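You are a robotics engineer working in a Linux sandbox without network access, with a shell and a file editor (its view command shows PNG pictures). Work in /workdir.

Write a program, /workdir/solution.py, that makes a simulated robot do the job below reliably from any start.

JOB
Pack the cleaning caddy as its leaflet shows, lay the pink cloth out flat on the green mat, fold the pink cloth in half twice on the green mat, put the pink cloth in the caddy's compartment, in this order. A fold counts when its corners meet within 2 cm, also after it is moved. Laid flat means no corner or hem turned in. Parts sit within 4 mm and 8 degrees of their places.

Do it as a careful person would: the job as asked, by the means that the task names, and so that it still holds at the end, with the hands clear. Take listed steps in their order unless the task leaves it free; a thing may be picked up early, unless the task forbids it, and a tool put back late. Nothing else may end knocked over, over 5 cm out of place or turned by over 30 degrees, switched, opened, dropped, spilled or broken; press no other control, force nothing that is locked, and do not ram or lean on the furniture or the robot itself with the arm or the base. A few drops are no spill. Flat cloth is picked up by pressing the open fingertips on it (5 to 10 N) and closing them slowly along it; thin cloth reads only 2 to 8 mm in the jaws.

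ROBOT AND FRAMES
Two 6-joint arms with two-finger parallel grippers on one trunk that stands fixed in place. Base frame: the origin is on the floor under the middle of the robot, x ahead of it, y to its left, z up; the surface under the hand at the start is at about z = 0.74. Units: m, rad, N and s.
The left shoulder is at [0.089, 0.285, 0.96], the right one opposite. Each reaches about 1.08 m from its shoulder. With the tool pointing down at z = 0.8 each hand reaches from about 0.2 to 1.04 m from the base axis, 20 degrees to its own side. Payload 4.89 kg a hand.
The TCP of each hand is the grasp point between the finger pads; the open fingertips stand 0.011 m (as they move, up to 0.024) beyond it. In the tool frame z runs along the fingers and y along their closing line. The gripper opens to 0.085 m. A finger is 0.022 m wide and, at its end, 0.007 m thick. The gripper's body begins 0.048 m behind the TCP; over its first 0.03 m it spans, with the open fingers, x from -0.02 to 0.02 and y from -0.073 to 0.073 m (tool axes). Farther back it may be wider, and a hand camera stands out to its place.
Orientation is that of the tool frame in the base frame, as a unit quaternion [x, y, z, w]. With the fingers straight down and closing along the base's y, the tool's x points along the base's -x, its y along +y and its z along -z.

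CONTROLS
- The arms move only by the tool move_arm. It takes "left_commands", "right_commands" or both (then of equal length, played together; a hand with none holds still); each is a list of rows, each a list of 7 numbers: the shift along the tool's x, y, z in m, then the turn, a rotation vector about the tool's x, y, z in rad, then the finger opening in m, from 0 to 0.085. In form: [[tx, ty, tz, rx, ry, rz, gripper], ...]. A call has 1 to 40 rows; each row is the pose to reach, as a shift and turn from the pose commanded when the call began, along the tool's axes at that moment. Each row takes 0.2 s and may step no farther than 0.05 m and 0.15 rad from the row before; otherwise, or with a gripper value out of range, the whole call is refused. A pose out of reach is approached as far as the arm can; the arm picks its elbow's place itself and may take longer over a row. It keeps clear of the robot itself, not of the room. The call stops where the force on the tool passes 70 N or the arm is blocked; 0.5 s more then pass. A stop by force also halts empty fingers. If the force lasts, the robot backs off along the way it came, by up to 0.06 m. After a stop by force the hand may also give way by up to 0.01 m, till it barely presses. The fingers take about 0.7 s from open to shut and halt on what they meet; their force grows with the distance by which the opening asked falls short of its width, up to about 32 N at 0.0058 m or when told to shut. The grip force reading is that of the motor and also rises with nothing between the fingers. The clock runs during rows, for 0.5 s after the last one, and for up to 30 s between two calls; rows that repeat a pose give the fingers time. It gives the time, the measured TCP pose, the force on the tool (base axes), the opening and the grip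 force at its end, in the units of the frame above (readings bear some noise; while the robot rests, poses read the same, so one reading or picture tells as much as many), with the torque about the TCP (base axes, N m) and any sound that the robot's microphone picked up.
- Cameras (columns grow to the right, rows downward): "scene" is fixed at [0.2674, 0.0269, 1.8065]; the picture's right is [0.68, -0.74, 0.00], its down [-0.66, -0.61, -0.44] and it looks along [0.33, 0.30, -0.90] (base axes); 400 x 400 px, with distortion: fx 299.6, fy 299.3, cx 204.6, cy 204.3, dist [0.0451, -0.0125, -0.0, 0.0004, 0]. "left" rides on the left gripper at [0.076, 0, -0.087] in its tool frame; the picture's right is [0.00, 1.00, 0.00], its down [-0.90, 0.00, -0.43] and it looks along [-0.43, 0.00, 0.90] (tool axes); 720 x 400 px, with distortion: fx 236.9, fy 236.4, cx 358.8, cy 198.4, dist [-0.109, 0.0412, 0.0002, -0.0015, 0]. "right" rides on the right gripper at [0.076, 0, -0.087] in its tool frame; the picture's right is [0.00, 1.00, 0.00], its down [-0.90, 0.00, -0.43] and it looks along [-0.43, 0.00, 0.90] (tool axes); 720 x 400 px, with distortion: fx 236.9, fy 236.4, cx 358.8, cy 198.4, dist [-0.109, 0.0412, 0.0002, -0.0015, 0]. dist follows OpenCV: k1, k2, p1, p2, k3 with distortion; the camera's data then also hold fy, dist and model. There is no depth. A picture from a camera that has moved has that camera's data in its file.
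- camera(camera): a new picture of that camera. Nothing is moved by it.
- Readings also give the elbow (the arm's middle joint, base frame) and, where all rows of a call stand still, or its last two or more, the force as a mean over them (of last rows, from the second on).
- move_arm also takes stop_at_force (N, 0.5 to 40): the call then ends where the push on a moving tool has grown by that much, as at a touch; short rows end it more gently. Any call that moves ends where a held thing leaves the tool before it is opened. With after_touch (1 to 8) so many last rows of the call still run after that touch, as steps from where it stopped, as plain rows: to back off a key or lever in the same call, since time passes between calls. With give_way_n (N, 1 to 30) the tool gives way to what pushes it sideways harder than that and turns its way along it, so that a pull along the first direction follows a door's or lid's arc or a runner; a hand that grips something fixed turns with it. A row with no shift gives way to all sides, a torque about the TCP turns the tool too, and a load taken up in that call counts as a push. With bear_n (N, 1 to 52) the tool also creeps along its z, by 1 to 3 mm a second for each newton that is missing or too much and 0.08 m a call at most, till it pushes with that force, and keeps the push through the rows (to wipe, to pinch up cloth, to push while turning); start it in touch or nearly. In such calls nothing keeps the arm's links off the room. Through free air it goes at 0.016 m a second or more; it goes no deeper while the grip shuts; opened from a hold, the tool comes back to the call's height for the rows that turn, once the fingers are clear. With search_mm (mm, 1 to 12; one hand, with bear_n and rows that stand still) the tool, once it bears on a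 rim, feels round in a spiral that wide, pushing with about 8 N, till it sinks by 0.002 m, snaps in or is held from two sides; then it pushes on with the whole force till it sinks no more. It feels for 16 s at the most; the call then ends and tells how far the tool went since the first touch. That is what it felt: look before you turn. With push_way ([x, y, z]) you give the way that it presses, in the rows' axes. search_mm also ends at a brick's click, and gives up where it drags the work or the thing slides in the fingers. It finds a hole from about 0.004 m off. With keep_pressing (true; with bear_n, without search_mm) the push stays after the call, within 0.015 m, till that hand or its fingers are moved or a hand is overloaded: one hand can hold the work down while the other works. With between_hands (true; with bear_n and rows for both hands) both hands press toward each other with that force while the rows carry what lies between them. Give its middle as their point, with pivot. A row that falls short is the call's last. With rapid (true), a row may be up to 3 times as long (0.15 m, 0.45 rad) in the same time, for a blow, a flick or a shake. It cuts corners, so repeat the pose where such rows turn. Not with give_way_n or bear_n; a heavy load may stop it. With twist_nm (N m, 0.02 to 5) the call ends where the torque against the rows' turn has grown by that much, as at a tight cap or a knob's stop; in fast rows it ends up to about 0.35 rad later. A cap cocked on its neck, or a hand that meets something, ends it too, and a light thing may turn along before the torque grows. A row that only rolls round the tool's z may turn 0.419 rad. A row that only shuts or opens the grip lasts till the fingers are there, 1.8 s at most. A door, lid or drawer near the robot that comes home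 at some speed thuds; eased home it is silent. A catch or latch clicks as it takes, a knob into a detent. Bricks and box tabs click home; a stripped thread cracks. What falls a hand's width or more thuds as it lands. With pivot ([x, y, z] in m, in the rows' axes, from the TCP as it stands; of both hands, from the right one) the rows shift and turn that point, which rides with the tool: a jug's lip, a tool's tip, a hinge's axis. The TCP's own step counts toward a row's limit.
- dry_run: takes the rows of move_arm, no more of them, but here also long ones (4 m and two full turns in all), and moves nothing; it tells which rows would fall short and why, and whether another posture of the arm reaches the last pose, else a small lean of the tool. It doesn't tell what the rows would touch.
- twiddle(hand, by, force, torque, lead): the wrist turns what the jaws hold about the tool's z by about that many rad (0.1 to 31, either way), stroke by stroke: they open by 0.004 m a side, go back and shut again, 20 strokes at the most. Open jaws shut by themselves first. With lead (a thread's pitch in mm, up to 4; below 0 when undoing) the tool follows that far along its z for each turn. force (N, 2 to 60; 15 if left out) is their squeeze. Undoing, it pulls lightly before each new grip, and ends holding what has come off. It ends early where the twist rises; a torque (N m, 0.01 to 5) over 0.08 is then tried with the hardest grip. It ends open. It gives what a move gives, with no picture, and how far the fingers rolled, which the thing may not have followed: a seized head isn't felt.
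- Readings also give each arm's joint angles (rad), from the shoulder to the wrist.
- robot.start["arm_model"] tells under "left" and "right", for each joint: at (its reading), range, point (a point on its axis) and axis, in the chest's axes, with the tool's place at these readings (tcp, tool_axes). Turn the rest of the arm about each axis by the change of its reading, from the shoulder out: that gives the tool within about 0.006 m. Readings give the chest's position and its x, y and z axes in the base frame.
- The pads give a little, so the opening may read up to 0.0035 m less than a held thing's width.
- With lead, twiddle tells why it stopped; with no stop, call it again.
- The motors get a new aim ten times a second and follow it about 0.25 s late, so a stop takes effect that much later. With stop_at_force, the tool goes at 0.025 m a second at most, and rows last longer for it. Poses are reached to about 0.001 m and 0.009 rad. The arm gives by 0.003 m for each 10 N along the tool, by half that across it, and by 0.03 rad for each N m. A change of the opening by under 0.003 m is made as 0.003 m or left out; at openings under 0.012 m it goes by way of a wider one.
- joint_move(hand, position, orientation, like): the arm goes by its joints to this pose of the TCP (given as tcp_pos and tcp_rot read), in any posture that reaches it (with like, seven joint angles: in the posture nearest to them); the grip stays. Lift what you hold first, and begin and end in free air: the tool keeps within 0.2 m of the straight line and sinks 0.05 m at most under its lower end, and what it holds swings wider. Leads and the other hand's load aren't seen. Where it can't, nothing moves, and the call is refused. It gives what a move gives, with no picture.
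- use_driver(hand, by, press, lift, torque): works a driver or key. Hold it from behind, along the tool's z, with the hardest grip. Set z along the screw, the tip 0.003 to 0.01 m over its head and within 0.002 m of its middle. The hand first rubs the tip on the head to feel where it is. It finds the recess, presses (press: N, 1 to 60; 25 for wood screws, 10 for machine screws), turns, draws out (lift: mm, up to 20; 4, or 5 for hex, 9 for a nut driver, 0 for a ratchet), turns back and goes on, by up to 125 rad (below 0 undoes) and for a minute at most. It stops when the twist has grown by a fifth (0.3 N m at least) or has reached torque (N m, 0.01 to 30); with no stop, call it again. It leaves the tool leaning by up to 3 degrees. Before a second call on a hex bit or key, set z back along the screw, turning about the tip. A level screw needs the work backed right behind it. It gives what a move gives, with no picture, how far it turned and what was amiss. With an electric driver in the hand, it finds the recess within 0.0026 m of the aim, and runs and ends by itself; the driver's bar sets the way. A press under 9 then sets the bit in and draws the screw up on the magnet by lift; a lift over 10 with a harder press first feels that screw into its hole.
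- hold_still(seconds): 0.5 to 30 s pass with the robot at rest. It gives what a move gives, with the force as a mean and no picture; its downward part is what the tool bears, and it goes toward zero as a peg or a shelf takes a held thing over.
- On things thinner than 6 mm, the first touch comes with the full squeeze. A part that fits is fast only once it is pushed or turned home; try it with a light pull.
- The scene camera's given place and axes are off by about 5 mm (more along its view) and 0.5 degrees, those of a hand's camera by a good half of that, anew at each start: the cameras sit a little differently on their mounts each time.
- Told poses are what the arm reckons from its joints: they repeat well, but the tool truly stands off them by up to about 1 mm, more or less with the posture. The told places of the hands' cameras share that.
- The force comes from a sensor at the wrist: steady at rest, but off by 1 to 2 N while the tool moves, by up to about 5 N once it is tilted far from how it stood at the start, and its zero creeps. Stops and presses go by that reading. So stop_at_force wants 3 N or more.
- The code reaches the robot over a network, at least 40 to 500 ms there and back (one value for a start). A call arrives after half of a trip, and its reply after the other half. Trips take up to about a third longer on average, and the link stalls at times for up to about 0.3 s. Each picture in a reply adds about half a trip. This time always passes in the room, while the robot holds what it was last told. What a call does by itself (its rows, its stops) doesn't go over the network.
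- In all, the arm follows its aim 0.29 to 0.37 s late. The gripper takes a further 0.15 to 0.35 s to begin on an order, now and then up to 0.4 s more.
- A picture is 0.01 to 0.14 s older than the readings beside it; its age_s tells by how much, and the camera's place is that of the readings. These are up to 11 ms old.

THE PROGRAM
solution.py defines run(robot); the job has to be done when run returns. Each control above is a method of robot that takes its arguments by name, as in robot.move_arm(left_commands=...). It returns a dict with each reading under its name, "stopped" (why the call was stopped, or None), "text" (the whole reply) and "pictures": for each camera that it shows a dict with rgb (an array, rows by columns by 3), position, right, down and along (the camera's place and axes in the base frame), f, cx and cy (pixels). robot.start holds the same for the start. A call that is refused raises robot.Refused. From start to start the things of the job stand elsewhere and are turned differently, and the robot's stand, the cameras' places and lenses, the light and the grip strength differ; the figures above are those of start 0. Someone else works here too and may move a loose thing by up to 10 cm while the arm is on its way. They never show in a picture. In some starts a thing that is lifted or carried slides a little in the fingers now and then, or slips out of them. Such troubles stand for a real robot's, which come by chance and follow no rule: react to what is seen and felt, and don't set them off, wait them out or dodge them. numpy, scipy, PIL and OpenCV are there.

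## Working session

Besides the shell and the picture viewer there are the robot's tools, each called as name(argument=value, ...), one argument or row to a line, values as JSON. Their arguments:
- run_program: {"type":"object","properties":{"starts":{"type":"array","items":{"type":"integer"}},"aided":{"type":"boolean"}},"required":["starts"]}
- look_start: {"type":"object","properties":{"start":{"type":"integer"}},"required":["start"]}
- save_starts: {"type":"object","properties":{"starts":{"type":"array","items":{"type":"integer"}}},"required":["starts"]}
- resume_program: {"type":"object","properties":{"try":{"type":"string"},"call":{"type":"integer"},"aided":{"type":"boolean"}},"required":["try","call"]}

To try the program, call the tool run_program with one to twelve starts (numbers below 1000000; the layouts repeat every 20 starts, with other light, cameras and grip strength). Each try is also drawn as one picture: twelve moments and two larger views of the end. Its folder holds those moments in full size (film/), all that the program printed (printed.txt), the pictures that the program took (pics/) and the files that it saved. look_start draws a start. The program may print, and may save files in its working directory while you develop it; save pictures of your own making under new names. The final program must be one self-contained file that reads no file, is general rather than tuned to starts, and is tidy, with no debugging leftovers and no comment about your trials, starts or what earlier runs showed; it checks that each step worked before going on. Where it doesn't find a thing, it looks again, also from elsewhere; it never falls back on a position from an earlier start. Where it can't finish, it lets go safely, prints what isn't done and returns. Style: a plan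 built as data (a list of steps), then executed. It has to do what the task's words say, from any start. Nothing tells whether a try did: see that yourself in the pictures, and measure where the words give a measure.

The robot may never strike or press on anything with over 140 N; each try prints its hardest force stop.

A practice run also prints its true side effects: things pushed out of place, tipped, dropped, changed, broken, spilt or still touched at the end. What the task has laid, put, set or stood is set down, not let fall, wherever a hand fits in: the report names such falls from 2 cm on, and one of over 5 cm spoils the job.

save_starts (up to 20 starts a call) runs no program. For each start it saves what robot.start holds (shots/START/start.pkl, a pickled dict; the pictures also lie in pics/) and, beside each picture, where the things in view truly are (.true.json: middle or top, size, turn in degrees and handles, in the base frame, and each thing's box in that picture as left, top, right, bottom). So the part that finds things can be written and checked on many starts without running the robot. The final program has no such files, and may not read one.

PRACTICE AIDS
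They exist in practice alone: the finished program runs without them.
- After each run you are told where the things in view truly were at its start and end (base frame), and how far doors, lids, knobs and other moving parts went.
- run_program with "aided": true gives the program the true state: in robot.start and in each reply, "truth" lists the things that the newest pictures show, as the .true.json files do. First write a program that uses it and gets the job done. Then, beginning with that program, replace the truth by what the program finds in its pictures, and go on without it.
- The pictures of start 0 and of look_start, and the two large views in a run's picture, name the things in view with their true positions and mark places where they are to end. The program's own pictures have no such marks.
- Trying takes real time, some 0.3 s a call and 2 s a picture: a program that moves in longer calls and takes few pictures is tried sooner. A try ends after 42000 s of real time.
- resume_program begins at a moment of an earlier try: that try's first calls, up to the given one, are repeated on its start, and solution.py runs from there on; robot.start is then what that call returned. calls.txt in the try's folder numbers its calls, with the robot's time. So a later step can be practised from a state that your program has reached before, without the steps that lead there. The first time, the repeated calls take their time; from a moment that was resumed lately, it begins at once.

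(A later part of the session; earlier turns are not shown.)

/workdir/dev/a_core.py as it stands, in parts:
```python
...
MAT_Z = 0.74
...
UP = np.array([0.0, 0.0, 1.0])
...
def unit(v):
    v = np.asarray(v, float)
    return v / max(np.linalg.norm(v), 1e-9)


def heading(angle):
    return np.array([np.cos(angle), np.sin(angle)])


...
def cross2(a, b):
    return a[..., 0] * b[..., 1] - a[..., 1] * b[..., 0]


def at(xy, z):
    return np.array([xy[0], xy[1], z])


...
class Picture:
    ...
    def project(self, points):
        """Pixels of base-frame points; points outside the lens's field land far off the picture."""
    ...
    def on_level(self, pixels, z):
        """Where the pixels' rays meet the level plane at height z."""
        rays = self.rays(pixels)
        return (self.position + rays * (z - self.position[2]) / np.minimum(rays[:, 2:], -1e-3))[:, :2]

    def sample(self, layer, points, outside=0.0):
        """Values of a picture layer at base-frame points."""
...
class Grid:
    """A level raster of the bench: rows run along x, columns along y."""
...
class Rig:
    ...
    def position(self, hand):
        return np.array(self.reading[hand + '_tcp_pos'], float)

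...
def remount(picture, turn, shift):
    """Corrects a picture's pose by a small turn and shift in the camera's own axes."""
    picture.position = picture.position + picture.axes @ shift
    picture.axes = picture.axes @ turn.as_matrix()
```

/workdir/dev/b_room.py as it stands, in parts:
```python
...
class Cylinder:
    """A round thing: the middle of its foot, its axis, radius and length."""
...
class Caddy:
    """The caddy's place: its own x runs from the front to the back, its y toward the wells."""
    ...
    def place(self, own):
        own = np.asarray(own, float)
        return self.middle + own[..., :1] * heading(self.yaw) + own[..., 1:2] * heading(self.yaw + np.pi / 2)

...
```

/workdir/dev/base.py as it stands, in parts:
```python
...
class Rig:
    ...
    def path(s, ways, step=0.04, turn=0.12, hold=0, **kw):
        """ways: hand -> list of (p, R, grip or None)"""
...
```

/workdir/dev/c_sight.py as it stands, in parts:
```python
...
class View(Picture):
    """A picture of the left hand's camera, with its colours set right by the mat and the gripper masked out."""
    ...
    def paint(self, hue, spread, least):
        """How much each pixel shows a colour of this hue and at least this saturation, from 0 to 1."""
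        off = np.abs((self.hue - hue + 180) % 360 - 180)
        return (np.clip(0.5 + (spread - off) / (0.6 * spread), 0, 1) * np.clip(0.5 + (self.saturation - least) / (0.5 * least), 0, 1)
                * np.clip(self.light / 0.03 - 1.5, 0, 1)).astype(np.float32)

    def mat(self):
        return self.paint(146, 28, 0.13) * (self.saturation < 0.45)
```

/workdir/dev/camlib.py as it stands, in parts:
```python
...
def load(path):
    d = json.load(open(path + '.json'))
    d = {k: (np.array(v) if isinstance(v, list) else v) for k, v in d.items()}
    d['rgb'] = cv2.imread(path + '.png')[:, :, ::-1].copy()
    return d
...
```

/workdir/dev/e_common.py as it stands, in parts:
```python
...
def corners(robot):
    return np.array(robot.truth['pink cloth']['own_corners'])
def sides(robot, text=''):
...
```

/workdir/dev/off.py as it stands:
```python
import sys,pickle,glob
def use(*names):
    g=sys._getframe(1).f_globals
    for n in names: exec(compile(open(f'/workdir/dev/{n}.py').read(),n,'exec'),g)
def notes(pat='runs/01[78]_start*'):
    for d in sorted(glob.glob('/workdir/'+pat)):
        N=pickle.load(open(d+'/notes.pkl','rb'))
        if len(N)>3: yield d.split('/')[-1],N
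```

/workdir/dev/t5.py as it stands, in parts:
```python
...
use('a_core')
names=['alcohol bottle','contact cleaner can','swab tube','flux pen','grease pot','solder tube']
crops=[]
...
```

View /workdir/my/a.png

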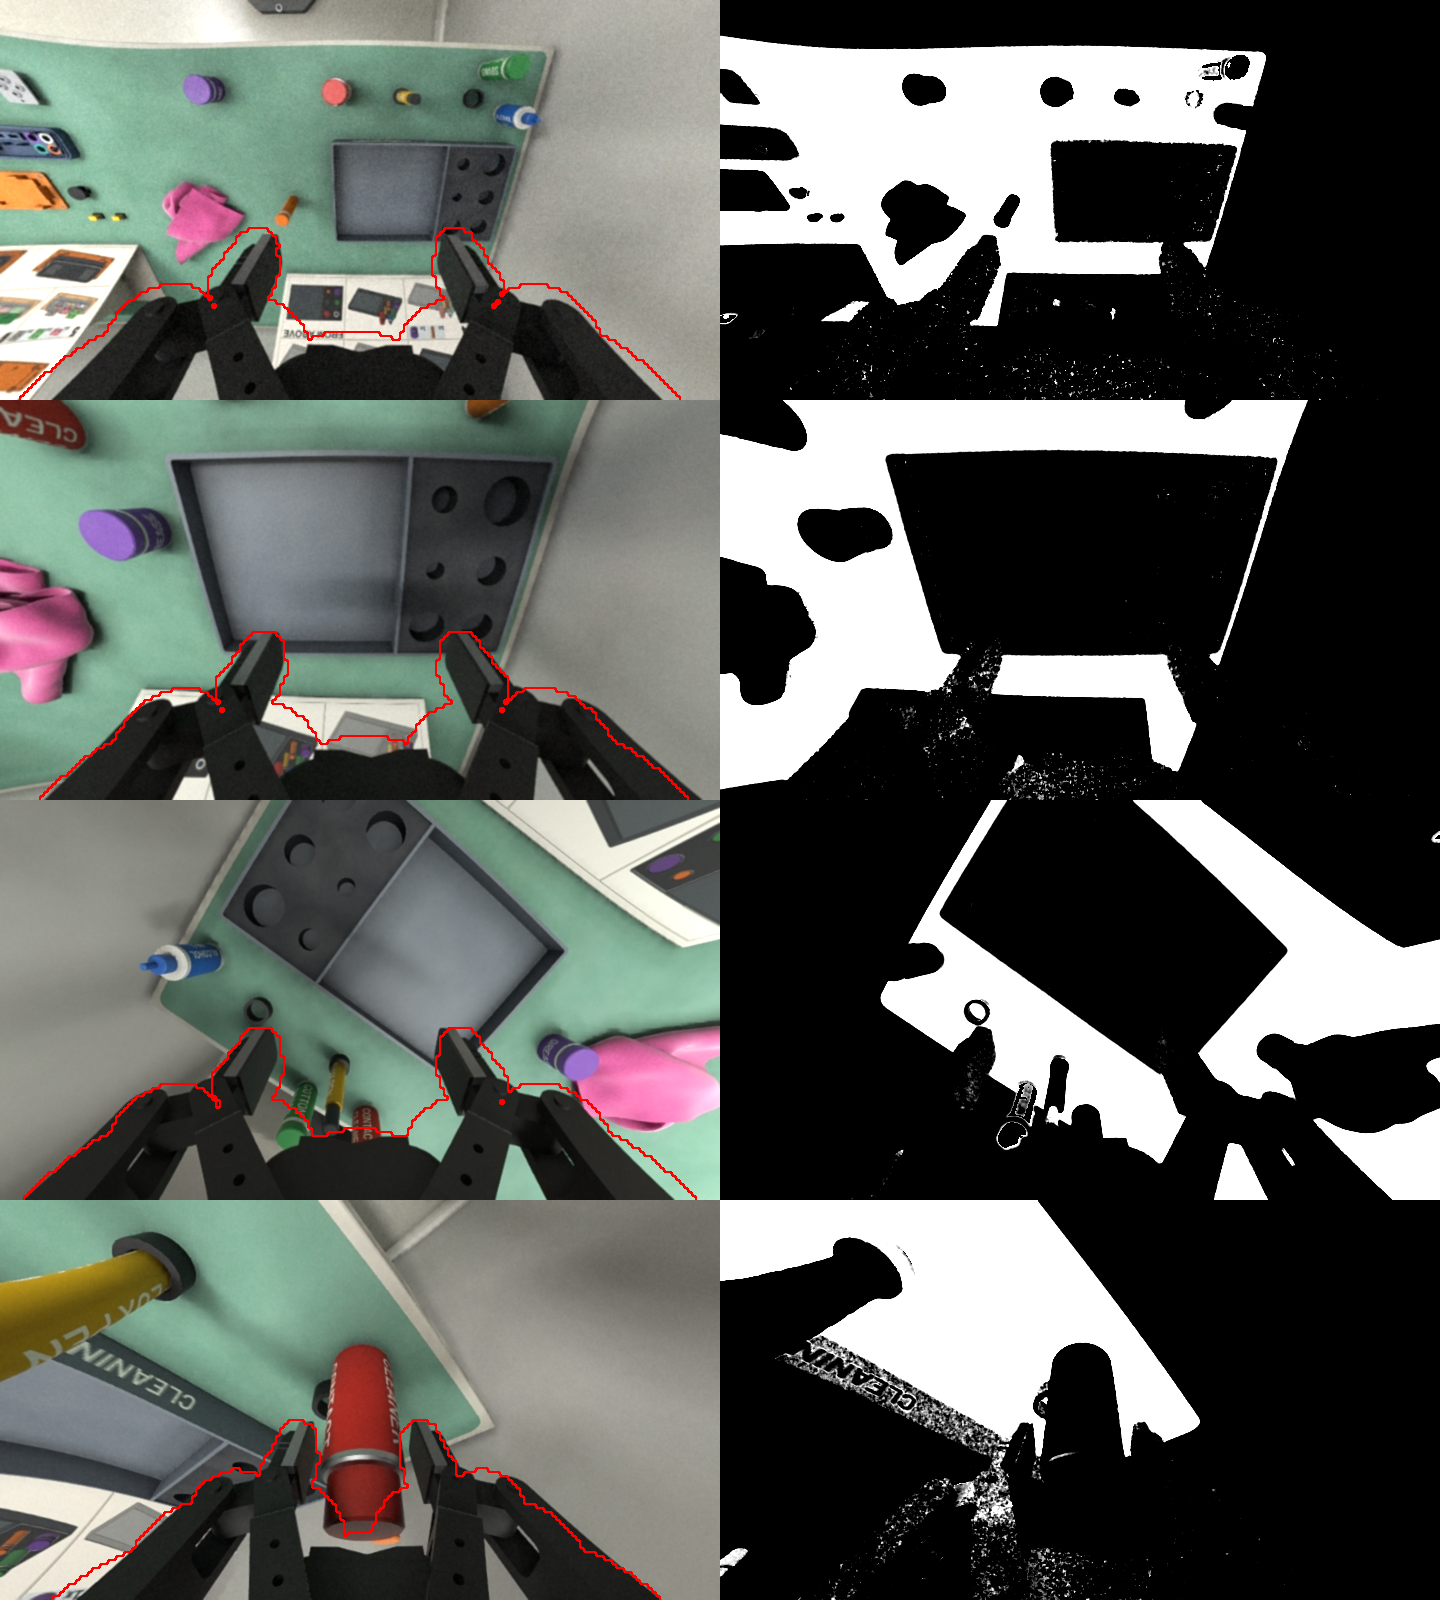

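```bash
cd /workdir; python3 - <<'E'
s=open('dev/c_sight.py').read()
s=s.replace("return self.paint(146, 28, 0.13) * (self.saturation < 0.45)","return self.paint(146, 28, 0.13) * (self.saturation < 0.42) * (self.light > 0.24)")
s+='''

def spot_caddy(view):
    """The caddy's rough place: where a grey slab of its size has mat all around it."""
    grid = Grid((0.7, 0.4), 0.48, 0.004)
    points = grid.points(MAT_Z + 0.02)
    seen = view.sample(view.clear, points)
    mat = view.sample(view.mat(), points) * seen
    grey = view.sample(((view.light < 0.62) & (view.saturation < 0.3)).astype(np.float32), points) * seen * (1 - mat)
    stamp = Grid((0, 0), 0.24, grid.cell)
    best = (0.0, None)
    for yaw in np.radians(np.arange(-40, 41, 2.5)):
        outside = (np.abs(Caddy((0, 0), yaw).own(stamp.xy)) - Caddy.HALF).max(-1)
        inner, outer = [(band / band.sum()).astype(np.float32) for band in (outside < -0.002, (outside > 0.004) & (outside < 0.022))]
        score = (cv2.filter2D(grey - mat, -1, inner, borderType=cv2.BORDER_CONSTANT)
                 + cv2.filter2D(mat - 0.5 * grey, -1, outer, borderType=cv2.BORDER_CONSTANT))
        if score.max() > best[0]:
            best = (score.max(), Caddy(grid.xy[np.unravel_index(np.argmax(score), score.shape)], yaw))
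    return best[1] if best[0] > 1.0 else None


def caddy_edges(view, caddy, reach):
    """Where the caddy's sides border on the mat: rows of pixel column and row, height, axis and side."""
    green = np.ascontiguousarray(view.colour[..., 1] - view.colour[..., 0])
    mat, offsets, found = view.mat() * view.clear, np.arange(-reach - 0.004, reach + 0.004, 0.00025), []
    for axis, side in [(a, s) for a in (0, 1) for s in (-1, 1)]:
        z = MAT_Z if side * caddy.own(view.position)[axis] > Caddy.HALF[axis] else Caddy.RIM_Z
        along = np.arange(0.012 - Caddy.HALF[1 - axis], Caddy.HALF[1 - axis] - 0.011, 0.006)
        own = np.zeros((len(along), len(offsets), 2))
        own[..., axis], own[..., 1 - axis] = side * (Caddy.HALF[axis] + offsets), along[:, None]
        points = np.dstack([caddy.place(own), np.full(own.shape[:2], z)])
        profile = ndimage.gaussian_filter1d(view.sample(green, points), 1, axis=0)
        rise = ndimage.gaussian_filter1d(profile, 3, axis=1, order=1)
        rows, peak = np.arange(len(along)), 16 + np.argmax(rise[:, 16:-16], axis=1)
        on_mat, grey = view.sample(mat, points), view.sample(view.clear * (view.light < 0.62), points)
        good = ((on_mat[rows, peak + 10] > 0.6) & (on_mat[rows, peak - 12] < 0.4) & (grey[rows, peak - 12] > 0.9)
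                & (np.abs(profile[rows, peak - 12]) < 0.05) & (peak > 16) & (peak < len(offsets) - 17))
        found += [(*pixel, z, axis, side) for pixel in view.project(points[rows, peak])[good]]
    return np.array(found).reshape(-1, 5)


def edge_misses(view, caddy, edges, mount=np.zeros(6)):
    """By how many pixels, roughly, the edges lie off the caddy's sides, if the camera sits off by `mount`."""
    turn = view.axes @ Rot.from_rotvec(mount[:3]).as_matrix() @ view.axes.T
    origin, rays = view.position + view.axes @ mount[3:], view.rays(edges[:, :2]) @ turn.T
    depth = (edges[:, 2] - origin[2]) / rays[:, 2]
    own = caddy.own(origin + rays * depth[:, None])
    axis = edges[:, 3].astype(int)
    return (edges[:, 4] * own[np.arange(len(own)), axis] - Caddy.HALF[axis]) * view.focal[0] / depth


def fit_caddy(views, caddy, calibrate=False):
    """The caddy's exact place from these views, or None if they do not show it near its assumed place.

    With `calibrate` the camera's seat on the gripper is fitted too; it is returned, and the views are corrected by it.
    """
    mount = Rot.identity(), np.zeros(3)
    for reach in (0.016, 0.005, 0.003):
        edges = [(view, caddy_edges(view, caddy, reach)) for view in views]
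        edges = [(view, rows) for view, rows in edges if len(rows)]
        if not edges:
            return None

        def misses(p):
            seat = p[3:] if calibrate else np.zeros(6)
            moved = Caddy(caddy.middle + p[:2], caddy.yaw + p[2])
            return np.concatenate([edge_misses(view, moved, rows, seat) for view, rows in edges]
                                  + [p[:3] * [30, 30, 5], seat * np.repeat([100, 200], 3)])

        fit = least_squares(misses, np.zeros(9 if calibrate else 3), loss='cauchy', f_scale=150 * reach, x_scale=1e-3)
        caddy = Caddy(caddy.middle + fit.x[:2], caddy.yaw + fit.x[2])
        if calibrate:
            step = Rot.from_rotvec(fit.x[3:6]), fit.x[6:]
            mount = mount[0] * step[0], mount[1] + mount[0].apply(step[1])
            for view in views:
                remount(view, *step)
    axes = np.concatenate([rows[:, 3] for _, rows in edges])
    agreeing = np.abs(fit.fun[:len(axes)]) < 1.0
    if min((agreeing & (axes == 0)).sum(), (agreeing & (axes == 1)).sum()) < 10:
        return None
    caddy.stats = (int(agreeing.sum()), len(axes), float(np.std(fit.fun[:len(axes)][agreeing])))
    return (caddy, mount) if calibrate else caddy
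'''
open('dev/c_sight.py','w').write(s)
E
cat > dev/t7.py <<'E'
import sys,time; sys.path.insert(0,'/workdir/dev')
from off import *
use('a_core','b_room','c_sight')
np.set_printoptions(precision=2,suppress=True,linewidth=200)
M={}
for n,N in notes():
    V=lambda i: View(N[i][1],N[i][3],Rot.from_quat(N[i][4]),N[i][5])
    c0=np.array(N[0][2]['cleaning caddy']['centre'][:2])
    t=time.time()
    for i in (0,1):
        c=spot_caddy(V(i)); print(n,'spot',(c.middle-c0)*1000,np.degrees(c.yaw),round(time.time()-t,2))
    vs=[V(i) for i in (2,3,4,5)]
    t=time.time(); c,m=fit_caddy(vs,c,True); M[n]=m
    print('   calib',(c.middle-c0)*1000,np.degrees(c.yaw).round(2),c.stats,'rot',np.degrees(m[0].as_rotvec()),'shift',m[1]*1000,round(time.time()-t,2))
    for i in range(6):
        v=V(i); remount(v,*m); k=fit_caddy([v],c); print('      ',N[i][0],None if k is None else ((k.middle-c0)*1000,np.degrees(k.yaw).round(2),k.stats))
pickle.dump(M,open('/workdir/my/mounts.pkl','wb'))
E
python3 dev/t7.py
```

```text
017_start0 spot [ 2. -3.] 0.0 0.49
017_start0 spot [ 2. -3.] 0.0 0.99
   calib [ 1.5  -0.43] 0.17 (394, 394, 0.22905898565511407) rot [-0.23  0.02 -0.27] shift [-0.93 -0.71  1.15] 0.35
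       survey (array([ 1.9 , -1.42]), np.float64(0.31), (151, 151, 0.23056946662689684))
       survey2 (array([ 1.46, -1.48]), np.float64(0.52), (125, 125, 0.2785267622901891))
       calib (array([ 1.58, -0.52]), np.float64(0.18), (126, 126, 0.1508880557087421))
       calib (array([1.69, 0.12]), np.float64(0.26), (77, 77, 0.13194609508934868))
       calib None
       calib (array([ 1.45, -0.52]), np.float64(0.25), (127, 127, 0.13193576064833806))
017_start3 spot [-0. -5.] 0.0 0.49
017_start3 spot [-0. -5.] 0.0 0.96
   calib [-0.39 -1.41] 0.06 (402, 402, 0.19108668284804797) rot [ 0.08 -0.02  0.14] shift [-0.    0.52 -3.93] 0.34
       survey (array([-0.22, -2.18]), np.float64(0.12), (144, 144, 0.16261944696212743))
       survey2 (array([-0.95, -2.14]), np.float64(0.26), (128, 128, 0.17754226643235313))
       calib (array([-0.38, -1.46]), np.float64(0.07), (133, 133, 0.09973955753104709))
       calib (array([-0.39, -0.95]), np.float64(0.06), (72, 72, 0.14413059215892887))
       calib None
       calib (array([-0.41, -1.59]), np.float64(0.09), (130, 130, 0.14493321673098414))
018_start1 spot [ 2. -3.] 0.0 0.41
018_start1 spot [ 2. -3.] 0.0 0.84
   calib [0.78 0.78] 0.02 (399, 401, 0.2918126649514396) rot [ 0.07 -0.19 -0.44] shift [ 0.11  0.68 -3.63] 0.4
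       survey (array([1.18, 0.28]), np.float64(-0.13), (121, 131, 0.3914488308794804))
       survey2 (array([1.06, 0.37]), np.float64(0.16), (138, 144, 0.3705872240633221))
       calib (array([0.79, 0.78]), np.float64(0.05), (131, 131, 0.2559111722642554))
       calib (array([0.98, 1.04]), np.float64(0.16), (73, 73, 0.24377085876680452))
       calib None
       calib (array([0.76, 0.7 ]), np.float64(-0.01), (129, 129, 0.28676492626324085))
018_start12 spot [-2. -7.] 0.0 0.51
018_start12 spot [-2. -7.] 0.0 1.02
   calib [-1.73  0.75] 0.37 (392, 392, 0.22691481177756215) rot [-0.14  0.12 -0.1 ] shift [ 2.64 -0.28  3.35] 0.41
       survey (array([-3.78,  1.  ]), np.float64(0.5), (131, 131, 0.27228511003774697))
       survey2 (array([-2.86,  0.44]), np.float64(0.44), (148, 152, 0.27047067777119044))
       calib (array([-1.66,  0.71]), np.float64(0.39), (129, 129, 0.1853287596883976))
       calib (array([-1.53,  1.17]), np.float64(0.47), (71, 71, 0.19968096035980132))
       calib None
       calib (array([-1.76,  0.68]), np.float64(0.37), (126, 126, 0.16125775143127635))
018_start13 spot [-4. -3.] 0.0 0.51
018_start13 spot [-4. -3.] 0.0 0.99
   calib [-1.03 -0.86] 0.13 (398, 398, 0.19063942030875594) rot [-0.07  0.04 -0.06] shift [-1.84  2.67  0.36] 0.35
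       survey (array([-1.62, -1.46]), np.float64(0.16), (140, 140, 0.17712302890834405))
       survey2 (array([-1.41, -1.34]), np.float64(0.17), (138, 138, 0.19802012421196707))
       calib (array([-1.01, -0.87]), np.float64(0.14), (134, 134, 0.18122941759456682))
       calib (array([-1.25, -0.73]), np.float64(0.02), (71, 71, 0.1697468926694321))
       calib None
       calib (array([-1.03, -0.9 ]), np.float64(0.14), (127, 127, 0.15813786003309208))
018_start2 spot [-2. -7.] 0.0 0.47
018_start2 spot [-2. -7.] 0.0 0.94
   calib [-1.37 -1.03] -0.03 (391, 391, 0.19774458578858714) rot [-0.01  0.13 -0.27] shift [1.17 1.29 2.73] 0.33
       survey (array([-1.1 , -1.53]), np.float64(0.1), (143, 143, 0.2301127983017477))
       survey2 (array([-1.28, -1.55]), np.float64(0.14), (134, 134, 0.21043564447973961))
       calib (array([-1.37, -1.06]), np.float64(-0.02), (130, 130, 0.14512801467922493))
       calib (array([-1.34, -0.76]), np.float64(-0.01), (70, 70, 0.19789295384281178))
       calib None
       calib (array([-1.4 , -1.16]), np.float64(-0.02), (125, 125, 0.134271645279564))
018_start6 spot [-6. -1.] 2.5 0.47
018_start6 spot [-2. -1.] 0.0 0.93
   calib [-0.14 -0.54] 0.11 (390, 392, 0.2659748732518427) rot [-0.16  0.35 -0.12] shift [-4.1   1.37  2.36] 0.39
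       survey (array([ 1.13, -1.01]), np.float64(-0.1), (98, 101, 0.29170533668550286))
       survey2 (array([ 0.06, -1.18]), np.float64(0.11), (134, 138, 0.2503527349056269))
       calib (array([-0.09, -0.63]), np.float64(0.11), (126, 127, 0.18095007446431666))
       calib (array([-0.15,  0.11]), np.float64(0.09), (73, 73, 0.19831417878338672))
       calib None
       calib (array([-0.19, -0.63]), np.float64(0.13), (125, 126, 0.19525474611121513))
018_start7 spot [-8. -9.] 0.0 0.49
018_start7 spot [-4. -5.] 0.0 0.97
   calib [-0.67  0.17] -0.03 (390, 391, 0.1484048973969701) rot [-0.32  0.3  -0.17] shift [ 0.88  3.59 -1.49] 0.38
       survey (array([-0.03, -1.22]), np.float64(-0.08), (119, 121, 0.27696330979162015))
       survey2 (array([-0.17, -0.13]), np.float64(-0.15), (141, 141, 0.21709971753191243))
       calib (array([-0.69,  0.2 ]), np.float64(-0.02), (124, 125, 0.16309341668432514))
       calib (array([-0.63,  0.18]), np.float64(0.02), (72, 72, 0.10717441672265081))
       calib None
       calib (array([-0.65,  0.14]), np.float64(-0.03), (127, 127, 0.12827130369939313))
018_start9 spot [ 4. -7.] 0.0 0.51
018_start9 spot [ 4. -7.] 0.0 0.99
   calib [ 1.26 -1.46] -0.09 (396, 396, 0.1714790686327151) rot [-0.07 -0.19 -0.04] shift [ 2.68 -1.18 -4.39] 0.39
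       survey (array([ 1.18, -1.82]), np.float64(-0.03), (132, 132, 0.195851202457814))
       survey2 (array([ 1.59, -2.37]), np.float64(-0.09), (152, 152, 0.20840418603987937))
       calib (array([ 1.31, -1.52]), np.float64(-0.07), (125, 125, 0.12534525417591455))
       calib (array([ 1.32, -1.11]), np.float64(-0.07), (72, 72, 0.15617581378925946))
       calib None
       calib (array([ 1.23, -1.54]), np.float64(-0.08), (131, 131, 0.11016227036895643))
```

```bash
cd /workdir; cat > dev/t8.py <<'E'
import sys,time; sys.path.insert(0,'/workdir/dev')
from off import *
use('a_core','b_room','c_sight')
np.set_printoptions(precision=2,suppress=True,linewidth=200)
M=pickle.load(open('/workdir/my/mounts.pkl','rb'))
names=['alcohol bottle','contact cleaner can','swab tube','flux pen','grease pot','solder tube']
zs=[0.03,0.04,0.04,0.05,0.02,0.04]; tops=[0.08,0.104,0.09,None,0.05,0.086]
S={k:[] for k in names+[k+' top' for k in names]+['pink cloth','mat']}
tiles={k:[] for k in names}
for n,N in notes():
    for tag,pic,T,tcp,q,w in N:
        if not(tag in('survey','survey2','calib') or tag.startswith('hover')): continue
        v=View(pic,tcp,Rot.from_quat(q),w); remount(v,*M[n])
        hsv=np.dstack([v.hue,v.saturation,v.light])
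        S['mat'].append(hsv[(v.mat()*v.clear>0.9)][::200])
        for k,z,zt in zip(names,zs,tops):
            if tag.startswith('hover') and names.index(tag[6:])>names.index(k): continue
            c=np.array(N[0][2][k]['centre'][:2]) if k in N[0][2] else None
            if c is None: continue
            for key,zz in((k,np.linspace(z-0.01,z+0.02,8)),(k+' top',[zt] if zt else [])):
                if not len(zz): continue
                P=np.array([[at(c,MAT_Z+a) for a in zz]]); ok=v.sample(v.clear,P)[0]>0.99
                px=np.round(v.project(P)[0][ok]).astype(int); S[key].append(hsv[np.clip(px[:,1],0,399),np.clip(px[:,0],0,719)])
            d=c-v.position[:2]
            if np.linalg.norm(d)>1.0*(v.position[2]-0.79) and np.linalg.norm(at(c,.79)-v.position)<0.24:
                e=unit(np.array([-d[1],d[0]])); u=np.arange(-0.03,0.03,0.00025); z=np.arange(0.125,-0.015,-0.00025)
                P=np.dstack([c[0]+u[None]*e[0]+0*z[:,None],c[1]+u[None]*e[1]+0*z[:,None],MAT_Z+z[:,None]+0*u[None]])
                if v.sample(v.clear,P).mean()>0.97: tiles[k].append((np.linalg.norm(d)/(v.position[2]-0.79),np.clip(v.sample(v.colour,P)*1.4,0,1)))
        c=T.get('pink cloth')
        if c and tag.startswith('surv'):
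            P=np.array([[np.array(c['centre'])+[a,b,0] for a in(-.02,0,.02) for b in (-.02,0,.02)]]); ok=v.sample(v.clear,P)[0]>0.99
            px=np.round(v.project(P)[0][ok]).astype(int); S['pink cloth'].append(hsv[np.clip(px[:,1],0,399),np.clip(px[:,0],0,719)])
for k,a in S.items():
    if not a: continue
    a=np.concatenate(a); a=a[a[:,1]>0.2] if k!='mat' else a
    if 'can' in k: a[:,0]=(a[:,0]+180)%360-180
    print(k,len(a),*[np.percentile(a[:,i],[3,15,50,85,97]) for i in range(3)])
print({k:len(v) for k,v in tiles.items()})
E
python3 dev/t8.py
```

```text
alcohol bottle 214 [207.85 212.25 214.91 218.12 219.22] [0.24 0.43 0.63 0.75 0.78] [0.27 0.32 0.4  0.48 0.7 ]
contact cleaner can 243 [ 1.81  2.69  4.01  7.51 15.51] [0.3  0.48 0.68 0.76 0.79] [0.26 0.29 0.41 0.61 0.73]
swab tube 370 [102.54 123.52 129.   131.99 133.57] [0.23 0.32 0.44 0.61 0.65] [0.22 0.26 0.33 0.49 0.56]
flux pen 378 [43.56 44.81 46.2  49.11 60.36] [0.3  0.42 0.71 0.84 0.87] [0.19 0.29 0.42 0.55 0.68]
grease pot 357 [257.09 264.95 267.65 269.15 270.13] [0.29 0.29 0.4  0.46 0.49] [0.23 0.34 0.55 0.61 0.66]
solder tube 548 [21.87 25.78 26.91 29.13 35.29] [0.24 0.41 0.77 0.85 0.87] [0.33 0.38 0.47 0.57 0.8 ]
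alcohol bottle top 40 [215.82 216.4  217.37 219.09 220.78] [0.46 0.53 0.66 0.7  0.74] [0.29 0.36 0.46 0.58 0.72]
contact cleaner can top 31 [1.92 2.22 2.93 3.71 4.01] [0.53 0.56 0.65 0.7  0.71] [0.43 0.47 0.7  0.74 0.81]
swab tube top 50 [125.75 127.75 128.97 130.39 130.77] [0.32 0.36 0.49 0.51 0.52] [0.33 0.35 0.47 0.54 0.58]
grease pot top 43 [266.34 266.98 268.27 269.1  269.57] [0.28 0.3  0.4  0.47 0.49] [0.44 0.53 0.57 0.63 0.66]
solder tube top 61 [21.69 22.91 23.77 24.74 25.78] [0.58 0.72 0.77 0.78 0.79] [0.51 0.55 0.76 0.85 0.9 ]
pink cloth 145 [330.75 331.39 332.01 333.09 335.19] [0.46 0.51 0.54 0.55 0.6 ] [0.38 0.62 0.67 0.69 0.72]
mat 34637 [141.77 144.53 146.49 148.31 150.47] [0.22 0.24 0.25 0.26 0.27] [0.3  0.39 0.5  0.55 0.6 ]
{'alcohol bottle': 0, 'contact cleaner can': 0, 'swab tube': 0, 'flux pen': 0, 'grease pot': 1, 'solder tube': 0}
```

```bash
cd /workdir; cat > dev/d_items.py <<'E'


# ---------------------------------------------------------------- seeing the things to pack

Item = namedtuple('Item', 'name well paint bands grips')
Item.radius = property(lambda item: max(radius for _, radius in item.bands))
Item.height = property(lambda item: item.bands[-1][0])

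# As the leaflet shows them: the well's place in the caddy, the colour (hue, spread, least saturation),
# the shape (top and radius of each band, from the foot up) and the heights to grip it at.
ITEMS = (
    Item('alcohol bottle', (0.066, 0.130), (215, 20, 0.36), ((0.066, 0.017), (0.085, 0.0085), (0.098, 0.003)), (0.058,)),
    Item('contact cleaner can', (0.066, 0.072), (2, 13, 0.36), ((0.084, 0.019), (0.104, 0.016)), (0.07, 0.085)),
    Item('swab tube', (0.0, 0.130), (126, 12, 0.26), ((0.072, 0.015), (0.09, 0.016)), (0.065, 0.08)),
    Item('flux pen', (0.0, 0.072), (50, 13, 0.36), ((0.087, 0.0085), (0.118, 0.007)), (0.075, 0.1)),
    Item('grease pot', (-0.066, 0.130), (268, 22, 0.2), ((0.036, 0.021), (0.05, 0.022)), (0.055,)),
    Item('solder tube', (-0.066, 0.072), (26, 11, 0.36), ((0.07, 0.011), (0.086, 0.0115)), (0.065, 0.08)),
)


def shape_of(item, foot, axis=UP):
    return Cylinder(foot, axis, item.radius, item.height)


class Matcher:
    """Compares the outline that an item would have in some pose with a view."""

    def __init__(self, view, item, around):
        self.view, self.item = view, item
        paint = view.paint(*item.paint)
        rims = np.concatenate(self.rims(around))
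        size = np.array(paint.shape[::-1])
        margin = 0.35 * np.ptp(np.clip(rims, 0, size), axis=0).max() + 8
        self.low = np.clip(rims.min(0) - margin, 0, size - 2).astype(int)
        high = np.clip(rims.max(0) + margin, self.low + 2, size).astype(int)
        self.zoom = int(np.clip(360 / (high - self.low).max(), 1, 6))

        def crop(layer):
            return cv2.resize(layer[self.low[1]:high[1], self.low[0]:high[0]].astype(np.float32), None, fx=self.zoom, fy=self.zoom)

        self.clear, self.paint = crop(view.clear), crop(paint * view.clear)
        self.worth = crop((paint - (1 - paint) * (0.25 + 0.75 * view.mat())) * view.clear)

    def rims(self, shape):
        """The pixels of the lower and upper rim of each band."""
        first = unit(np.cross(shape.axis, [0.6, 0.7, 0.3]))
        angles = np.linspace(0, 2 * np.pi, 24, endpoint=False)[:, None]
        ring = np.cos(angles) * first + np.sin(angles) * np.cross(shape.axis, first)
        bottoms = (0,) + tuple(top for top, _ in self.item.bands)
        return self.view.project([np.concatenate([shape.foot + z * shape.axis + radius * ring for z in (bottom, top)])
                                  for bottom, (top, radius) in zip(bottoms, self.item.bands)])

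    def cover(self, shape):
        mask = np.zeros(self.worth.shape, np.uint8)
        for rim in self.rims(shape):
            corners = np.clip(((rim - self.low + 0.5) * self.zoom - 0.5) * 16, -1e6, 1e6).astype(np.int32)
            cv2.fillConvexPoly(mask, cv2.convexHull(corners), 1, cv2.LINE_8, 4)
        return mask.view(bool)

    def score(self, shape):
        return float(self.worth[self.cover(shape)].sum())

    def agreement(self, shape):
        """How well colour and outline overlap, from 0 to 1."""
        cover = self.cover(shape)
        return float(self.paint[cover].sum() / (self.clear[cover].sum() + self.paint[~cover].sum() + 30 * self.zoom ** 2))

    def fit(self, posed, count, step=0.008):
        """The best of the shapes posed(p), where p holds `count` lengths that begin at zero."""
        moves = np.array([move for move in itertools.product((-1, 0, 1), repeat=count) if 0 < np.count_nonzero(move) < 3])
        best, score = np.zeros(count), self.score(posed(np.zeros(count)))
        for _ in range(40):
            scores = [self.score(posed(best + step * move)) for move in moves]
            if max(scores) > score:
                best, score = best + step * moves[np.argmax(scores)], max(scores)
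            elif step > 0.0003:
                step /= 2
            else:
                break
        return posed(best)


def standing(item, xy, z):
    return lambda p: shape_of(item, at(xy + p, z))


def lying(item, xy, z, angle):
    def posed(p):
        axis = at(heading(angle + 2 * p[2] / item.height), 0)
        return shape_of(item, at(xy + p[:2], z + item.radius) - axis * item.height / 2, axis)
    return posed


def spot_item(view, item, floor_at, upright_only=False):
    """The item's pose, standing or lying, if this view shows it; floor_at(xy) is the height of what it could rest on."""
    patches = cv2.morphologyEx((view.paint(*item.paint) * view.clear > 0.6).astype(np.uint8), cv2.MORPH_CLOSE, np.ones((5, 5)))
    _, labels, stats, middles = cv2.connectedComponentsWithStats(cv2.morphologyEx(patches, cv2.MORPH_OPEN, np.ones((3, 3))))
    found = []
    for index in 1 + np.argsort(-stats[1:, cv2.CC_STAT_AREA])[:4]:
        xy = view.on_level(middles[index], MAT_Z + item.height / 2)[0]
        floor = floor_at(xy)
        scale = view.focal[0] / np.linalg.norm(at(xy, MAT_Z + item.height / 2) - view.position)
        if floor is None or stats[index, cv2.CC_STAT_AREA] < 1.5 * (item.radius * scale) ** 2:
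            continue
        matcher = Matcher(view, item, shape_of(item, at(xy, floor)))
        shape = matcher.fit(standing(item, xy, floor), 2)
        matcher = Matcher(view, item, shape)
        found.append((matcher.agreement(shape), shape))
        if found[-1][0] > 0.5 or upright_only:
            continue
    return max(found, key=lambda pair: pair[0]) if found else (0, None)
E
sed -i '1i import itertools\nfrom collections import namedtuple\n' dev/a_core.py
cat > dev/t9.py <<'E'
import sys,time; sys.path.insert(0,'/workdir/dev')
from off import *
use('a_core','b_room','c_sight','d_items')
np.set_printoptions(precision=2,suppress=True,linewidth=200)
M=pickle.load(open('/workdir/my/mounts.pkl','rb'))
R={}; tiles=[]
for n,N in notes():
    def V(i):
        v=View(N[i][1],N[i][3],Rot.from_quat(N[i][4]),N[i][5]); remount(v,*M[n]); return v
    c0=np.array(N[0][2]['cleaning caddy']['centre'][:2])
    off=fit_caddy([V(i) for i in (2,3,4,5)],Caddy(c0,0)).middle-c0
    fl=lambda xy: MAT_Z if c0[0]-0.29<xy[0]<c0[0]+0.12 and c0[1]-0.65<xy[1]<c0[1]+0.22 else None
    for i,(tag,pic,T,*_) in enumerate(N):
        if tag.split()[0] not in('survey','survey2','hover','around'): continue
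        v=V(i)
        for it in ITEMS:
            if tag[:4]!='surv' and it.name not in tag: continue
            if it.name not in T: continue
            t=time.time(); a,s=spot_item(v,it,fl); t=time.time()-t
            e=(s.foot[:2]-off-T[it.name]['centre'][:2])*1000 if s else np.array([99,99.])
            d=unit(np.array(T[it.name]['centre'][:2])-v.position[:2])
            R.setdefault((tag.split()[0],it.name),[]).append((a,e@d,cross2(d,e),t))
            if tag.startswith(sys.argv[1]) and s and len(tiles)<int(sys.argv[2]):
                m=Matcher(v,it,s); im=np.ascontiguousarray((np.clip(cv2.resize(v.colour[m.low[1]:m.low[1]+m.worth.shape[0]//m.zoom,m.low[0]:m.low[0]+m.worth.shape[1]//m.zoom],m.worth.shape[::-1])*1.4,0,1)*255).astype(np.uint8)[:,:,::-1])
                cs,_=cv2.findContours(m.cover(s).astype(np.uint8),cv2.RETR_EXTERNAL,cv2.CHAIN_APPROX_NONE); cv2.drawContours(im,cs,-1,(255,255,255),1)
                T_=np.zeros((360,280,3),np.uint8); im=im[:360,:280]; T_[:im.shape[0],:im.shape[1]]=im; tiles.append(T_)
for k,v in sorted(R.items()):
    v=np.array(v); print(k,'agree',v[:,0],'\n      along',v[:,1].round(1),'across',v[:,2].round(1),'t',v[:,3].mean().round(2))
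cv2.imwrite('/workdir/my/a.png',np.vstack([np.hstack(tiles[i:i+6]) for i in range(0,len(tiles),6)]))
E
python3 dev/t9.py hover 18
```

```text
('around', 'alcohol bottle') agree [0.   0.   0.38 0.75 0.46 0.   0.46 0.   0.7 ] 
      along [-104.3 -125.3    0.3    5.8    4.2  -76.1    6.    -7.3   10.4] across [  93.4   62.4   -0.6    0.9    6.2 -117.5    5.   139.8    0.8] t 0.06
('around', 'contact cleaner can') agree [0.88 0.85 0.81 0.87 0.83 0.87 0.87 0.82 0.84] 
      along [ 0.4  0.5  1.2  1.4  2.7  0.9  1.1 -0.3  2.3] across [ 1.2  0.5  1.   0.3  0.3  0.3  1.2 -0.8  0.4] t 0.08
('around', 'flux pen') agree [0.75 0.68 0.69 0.49 0.71 0.73 0.71 0.7  0.75] 
      along [3.9 4.1 1.7 3.  4.4 4.1 6.9 7.2 6.1] across [ 1.2  0.1  0.5 -0.1  0.3  0.3 -0.4 -0.6  0.6] t 0.07
('around', 'grease pot') agree [0.94 0.95 0.93 0.8  0.95 0.95 0.94 0.82 0.78] 
      along [-0.3  1.1 -0.1  1.5  0.1  0.7 -1.   3.7  2.3] across [ 0.4 -0.4 -0.9  0.8  0.9 -0.5 -0.2 -0.1  0.5] t 0.07
('around', 'solder tube') agree [0.77 0.8  0.77 0.78 0.95 0.83 0.74 0.76 0.74] 
      along [ 1.4  4.6  2.1  1.8 -0.1  3.9  4.4  2.  -0.2] across [ 0.4  0.4  0.6 -0.5  0.4  0.1 -0.2 -0.5  0.7] t 0.13
('around', 'swab tube') agree [0.67 0.89 0.65 0.43 0.74 0.63 0.66 0.71 0.69] 
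      along [-0.8  0.8  0.2 63.1 -0.5 -0.8  0.1 -0.3  6.6] across [-0.1 -0.9  0.4 25.1  0.5  0.5  0.6  0.1  0.7] t 0.07
('hover', 'alcohol bottle') agree [0.   0.   0.   0.62 0.   0.   0.   0.   0.58] 
      along [ -99.6 -136.9   33.8    2.9    5.8  -84.2  -50.2  -84.9    1.9] across [  98.4   29.6 -135.9    0.4  139.9 -111.8  130.7  111.3   -0. ] t 0.04
('hover', 'contact cleaner can') agree [0.8  0.78 0.76 0.79 0.8  0.8  0.78 0.78 0.79] 
      along [-0.3 -0.1  1.   0.5 -0.  -0.1 -0.5  0.9  0.1] across [ 0.1  0.2  0.4  0.7  0.2  0.2  0.4 -0.2  0.3] t 0.08
('hover', 'flux pen') agree [0.48 0.49 0.49 0.48 0.49 0.47 0.44 0.49 0.48] 
      along [-1.2 -3.2 -1.7 -2.4 -2.1 -1.6 -3.7 -0.  -1.8] across [ 0.6  0.3  0.4 -0.5  0.3  0.  -0.3 -0.4  0.2] t 0.06
('hover', 'grease pot') agree [0.94 0.94 0.93 0.83 0.94 0.94 0.95 0.82 0.79] 
      along [-0.8  1.1 -0.2  0.7  0.3  0.9 -0.8  0.5  0.2] across [ 0.5 -0.3 -0.7  0.8  0.4 -1.  -0.1 -0.5  0.5] t 0.06
('hover', 'solder tube') agree [0.81 0.81 0.8  0.81 0.92 0.84 0.76 0.79 0.78] 
      along [ 1.3  1.2  1.4  0.2  0.2  0.6  0.6 -0.2  0.3] across [ 0.1  0.3  0.7 -0.5  0.1  0.1 -0.1 -0.4  0.1] t 0.07
('hover', 'swab tube') agree [0.94 0.93 0.91 0.67 0.94 0.92 0.89 0.92 0.73] 
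      along [-0.6  0.7  0.1 -0.9 -0.  -0.4 -0.1 -0.8  4.2] across [ 0.1 -0.8 -0.   0.   0.6  0.6  0.2 -0.2  0.9] t 0.07
('survey', 'alcohol bottle') agree [0.54 0.37 0.52 0.19 0.4  0.2  0.53 0.58 0.  ] 
      along [  -1.2    1.3    1.8 -169.8    0.5 -666.9    1.3    5.3   24.8] across [   0.9    1.1    0.6  461.2    0.5 -188.4   -1.2   -0.5 -137.8] t 0.15
('survey', 'contact cleaner can') agree [0.7  0.69 0.73 0.69 0.78 0.7  0.65 0.68 0.76] 
      along [ 1.2  3.   1.2  1.7 -0.3  0.4  1.9  0.7  1.8] across [ 0.7  0.6  0.7 -0.4  0.5  0.   0.3 -0.9  1.2] t 0.06
('survey', 'flux pen') agree [0.48 0.42 0.48 0.55 0.46 0.45 0.49 0.48 0.52] 
      along [-6.6 -4.6 -5.5 -3.9 -6.1 -4.9 -4.8 -4.5 -5.3] across [-0.2  0.1  0.2  2.  -0.1 -0.2 -0.3 -0.2 -0.1] t 0.19
('survey', 'grease pot') agree [0.86 0.76 0.73 0.82 0.84 0.87 0.74 0.68 0.74] 
      along [ 1.2  0.8  1.2  1.6  0.  -0.4  2.2  1.9  1. ] across [ 0.9  0.8  0.9  2.4  0.3  0.5  0.1 -0.4 -0.6] t 0.07
('survey', 'solder tube') agree [0.83 0.81 0.74 0.   0.8  0.8  0.75 0.77 0.  ] 
      along [ -0.7   0.8   1.7  57.7   0.6   0.4   2.8   0.9 -17.5] across [  -0.3    1.1   -0.1 -127.6    0.2   -0.    -0.6   -0.1  138.9] t 0.05
('survey', 'swab tube') agree [0.77 0.78 0.73 0.77 0.86 0.76 0.78 0.79 0.74] 
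      along [-1.   0.3 -0.3  0.1 -0.5  1.8  1.2  0.8  2.4] across [ 0.2 -0.6  0.5  1.6  0.1 -0.1 -1.5 -1.4 -0.6] t 0.06
('survey2', 'alcohol bottle') agree [0.47 0.   0.54 0.   0.47 0.41 0.51 0.57 0.  ] 
      along [  10.9 -102.3    2.   -99.7    0.7   -0.2   -0.4    4.2 -130.3] across [ 1.7 95.5  0.3 98.3  0.4 -0.5 -0.1 -0.5 51.2] t 0.08
('survey2', 'contact cleaner can') agree [0.72 0.71 0.73 0.74 0.8  0.71 0.68 0.63 0.64] 
      along [ 0.5  2.2  0.3  1.9 -0.6  0.3  0.2  2.   3.8] across [0.9 0.1 0.9 0.3 0.3 0.1 1.1 0.3 1.2] t 0.07
('survey2', 'flux pen') agree [0.46 0.48 0.49 0.46 0.46 0.46 0.46 0.45 0.45] 
      along [-6.4 -4.7 -5.1 -6.4 -5.5 -5.4 -5.7 -5.1 -5. ] across [ 0.   0.1 -0.5  0.5 -0.3 -0.2 -0.5 -0.7 -0.4] t 0.24
('survey2', 'grease pot') agree [0.85 0.77 0.74 0.89 0.83 0.86 0.73 0.67 0.72] 
      along [-0.   0.3  0.5  0.8 -0.1 -0.7  0.9  2.3  0.9] across [ 1.   0.4  1.1  0.9  0.   0.1  0.8 -0.1 -0.2] t 0.07
('survey2', 'solder tube') agree [0.84 0.87 0.76 0.81 0.81 0.81 0.78 0.79 0.67] 
      along [-1.8  0.7  1.9  0.2  0.4  2.   0.1  0.4  1.4] across [ 0.4  0.5  0.   1.6 -0.1  0.2  0.2 -0.3  0.2] t 0.07
('survey2', 'swab tube') agree [0.79 0.76 0.75 0.78 0.87 0.76 0.82 0.68 0.74] 
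      along [-1.   2.5  0.2 -0.8 -0.8  1.8 -0.5  0.8  1.7] across [ 0.3  0.2  0.4  0.9  0.1 -0.1  1.2 -2.1 -0.7] t 0.07
```

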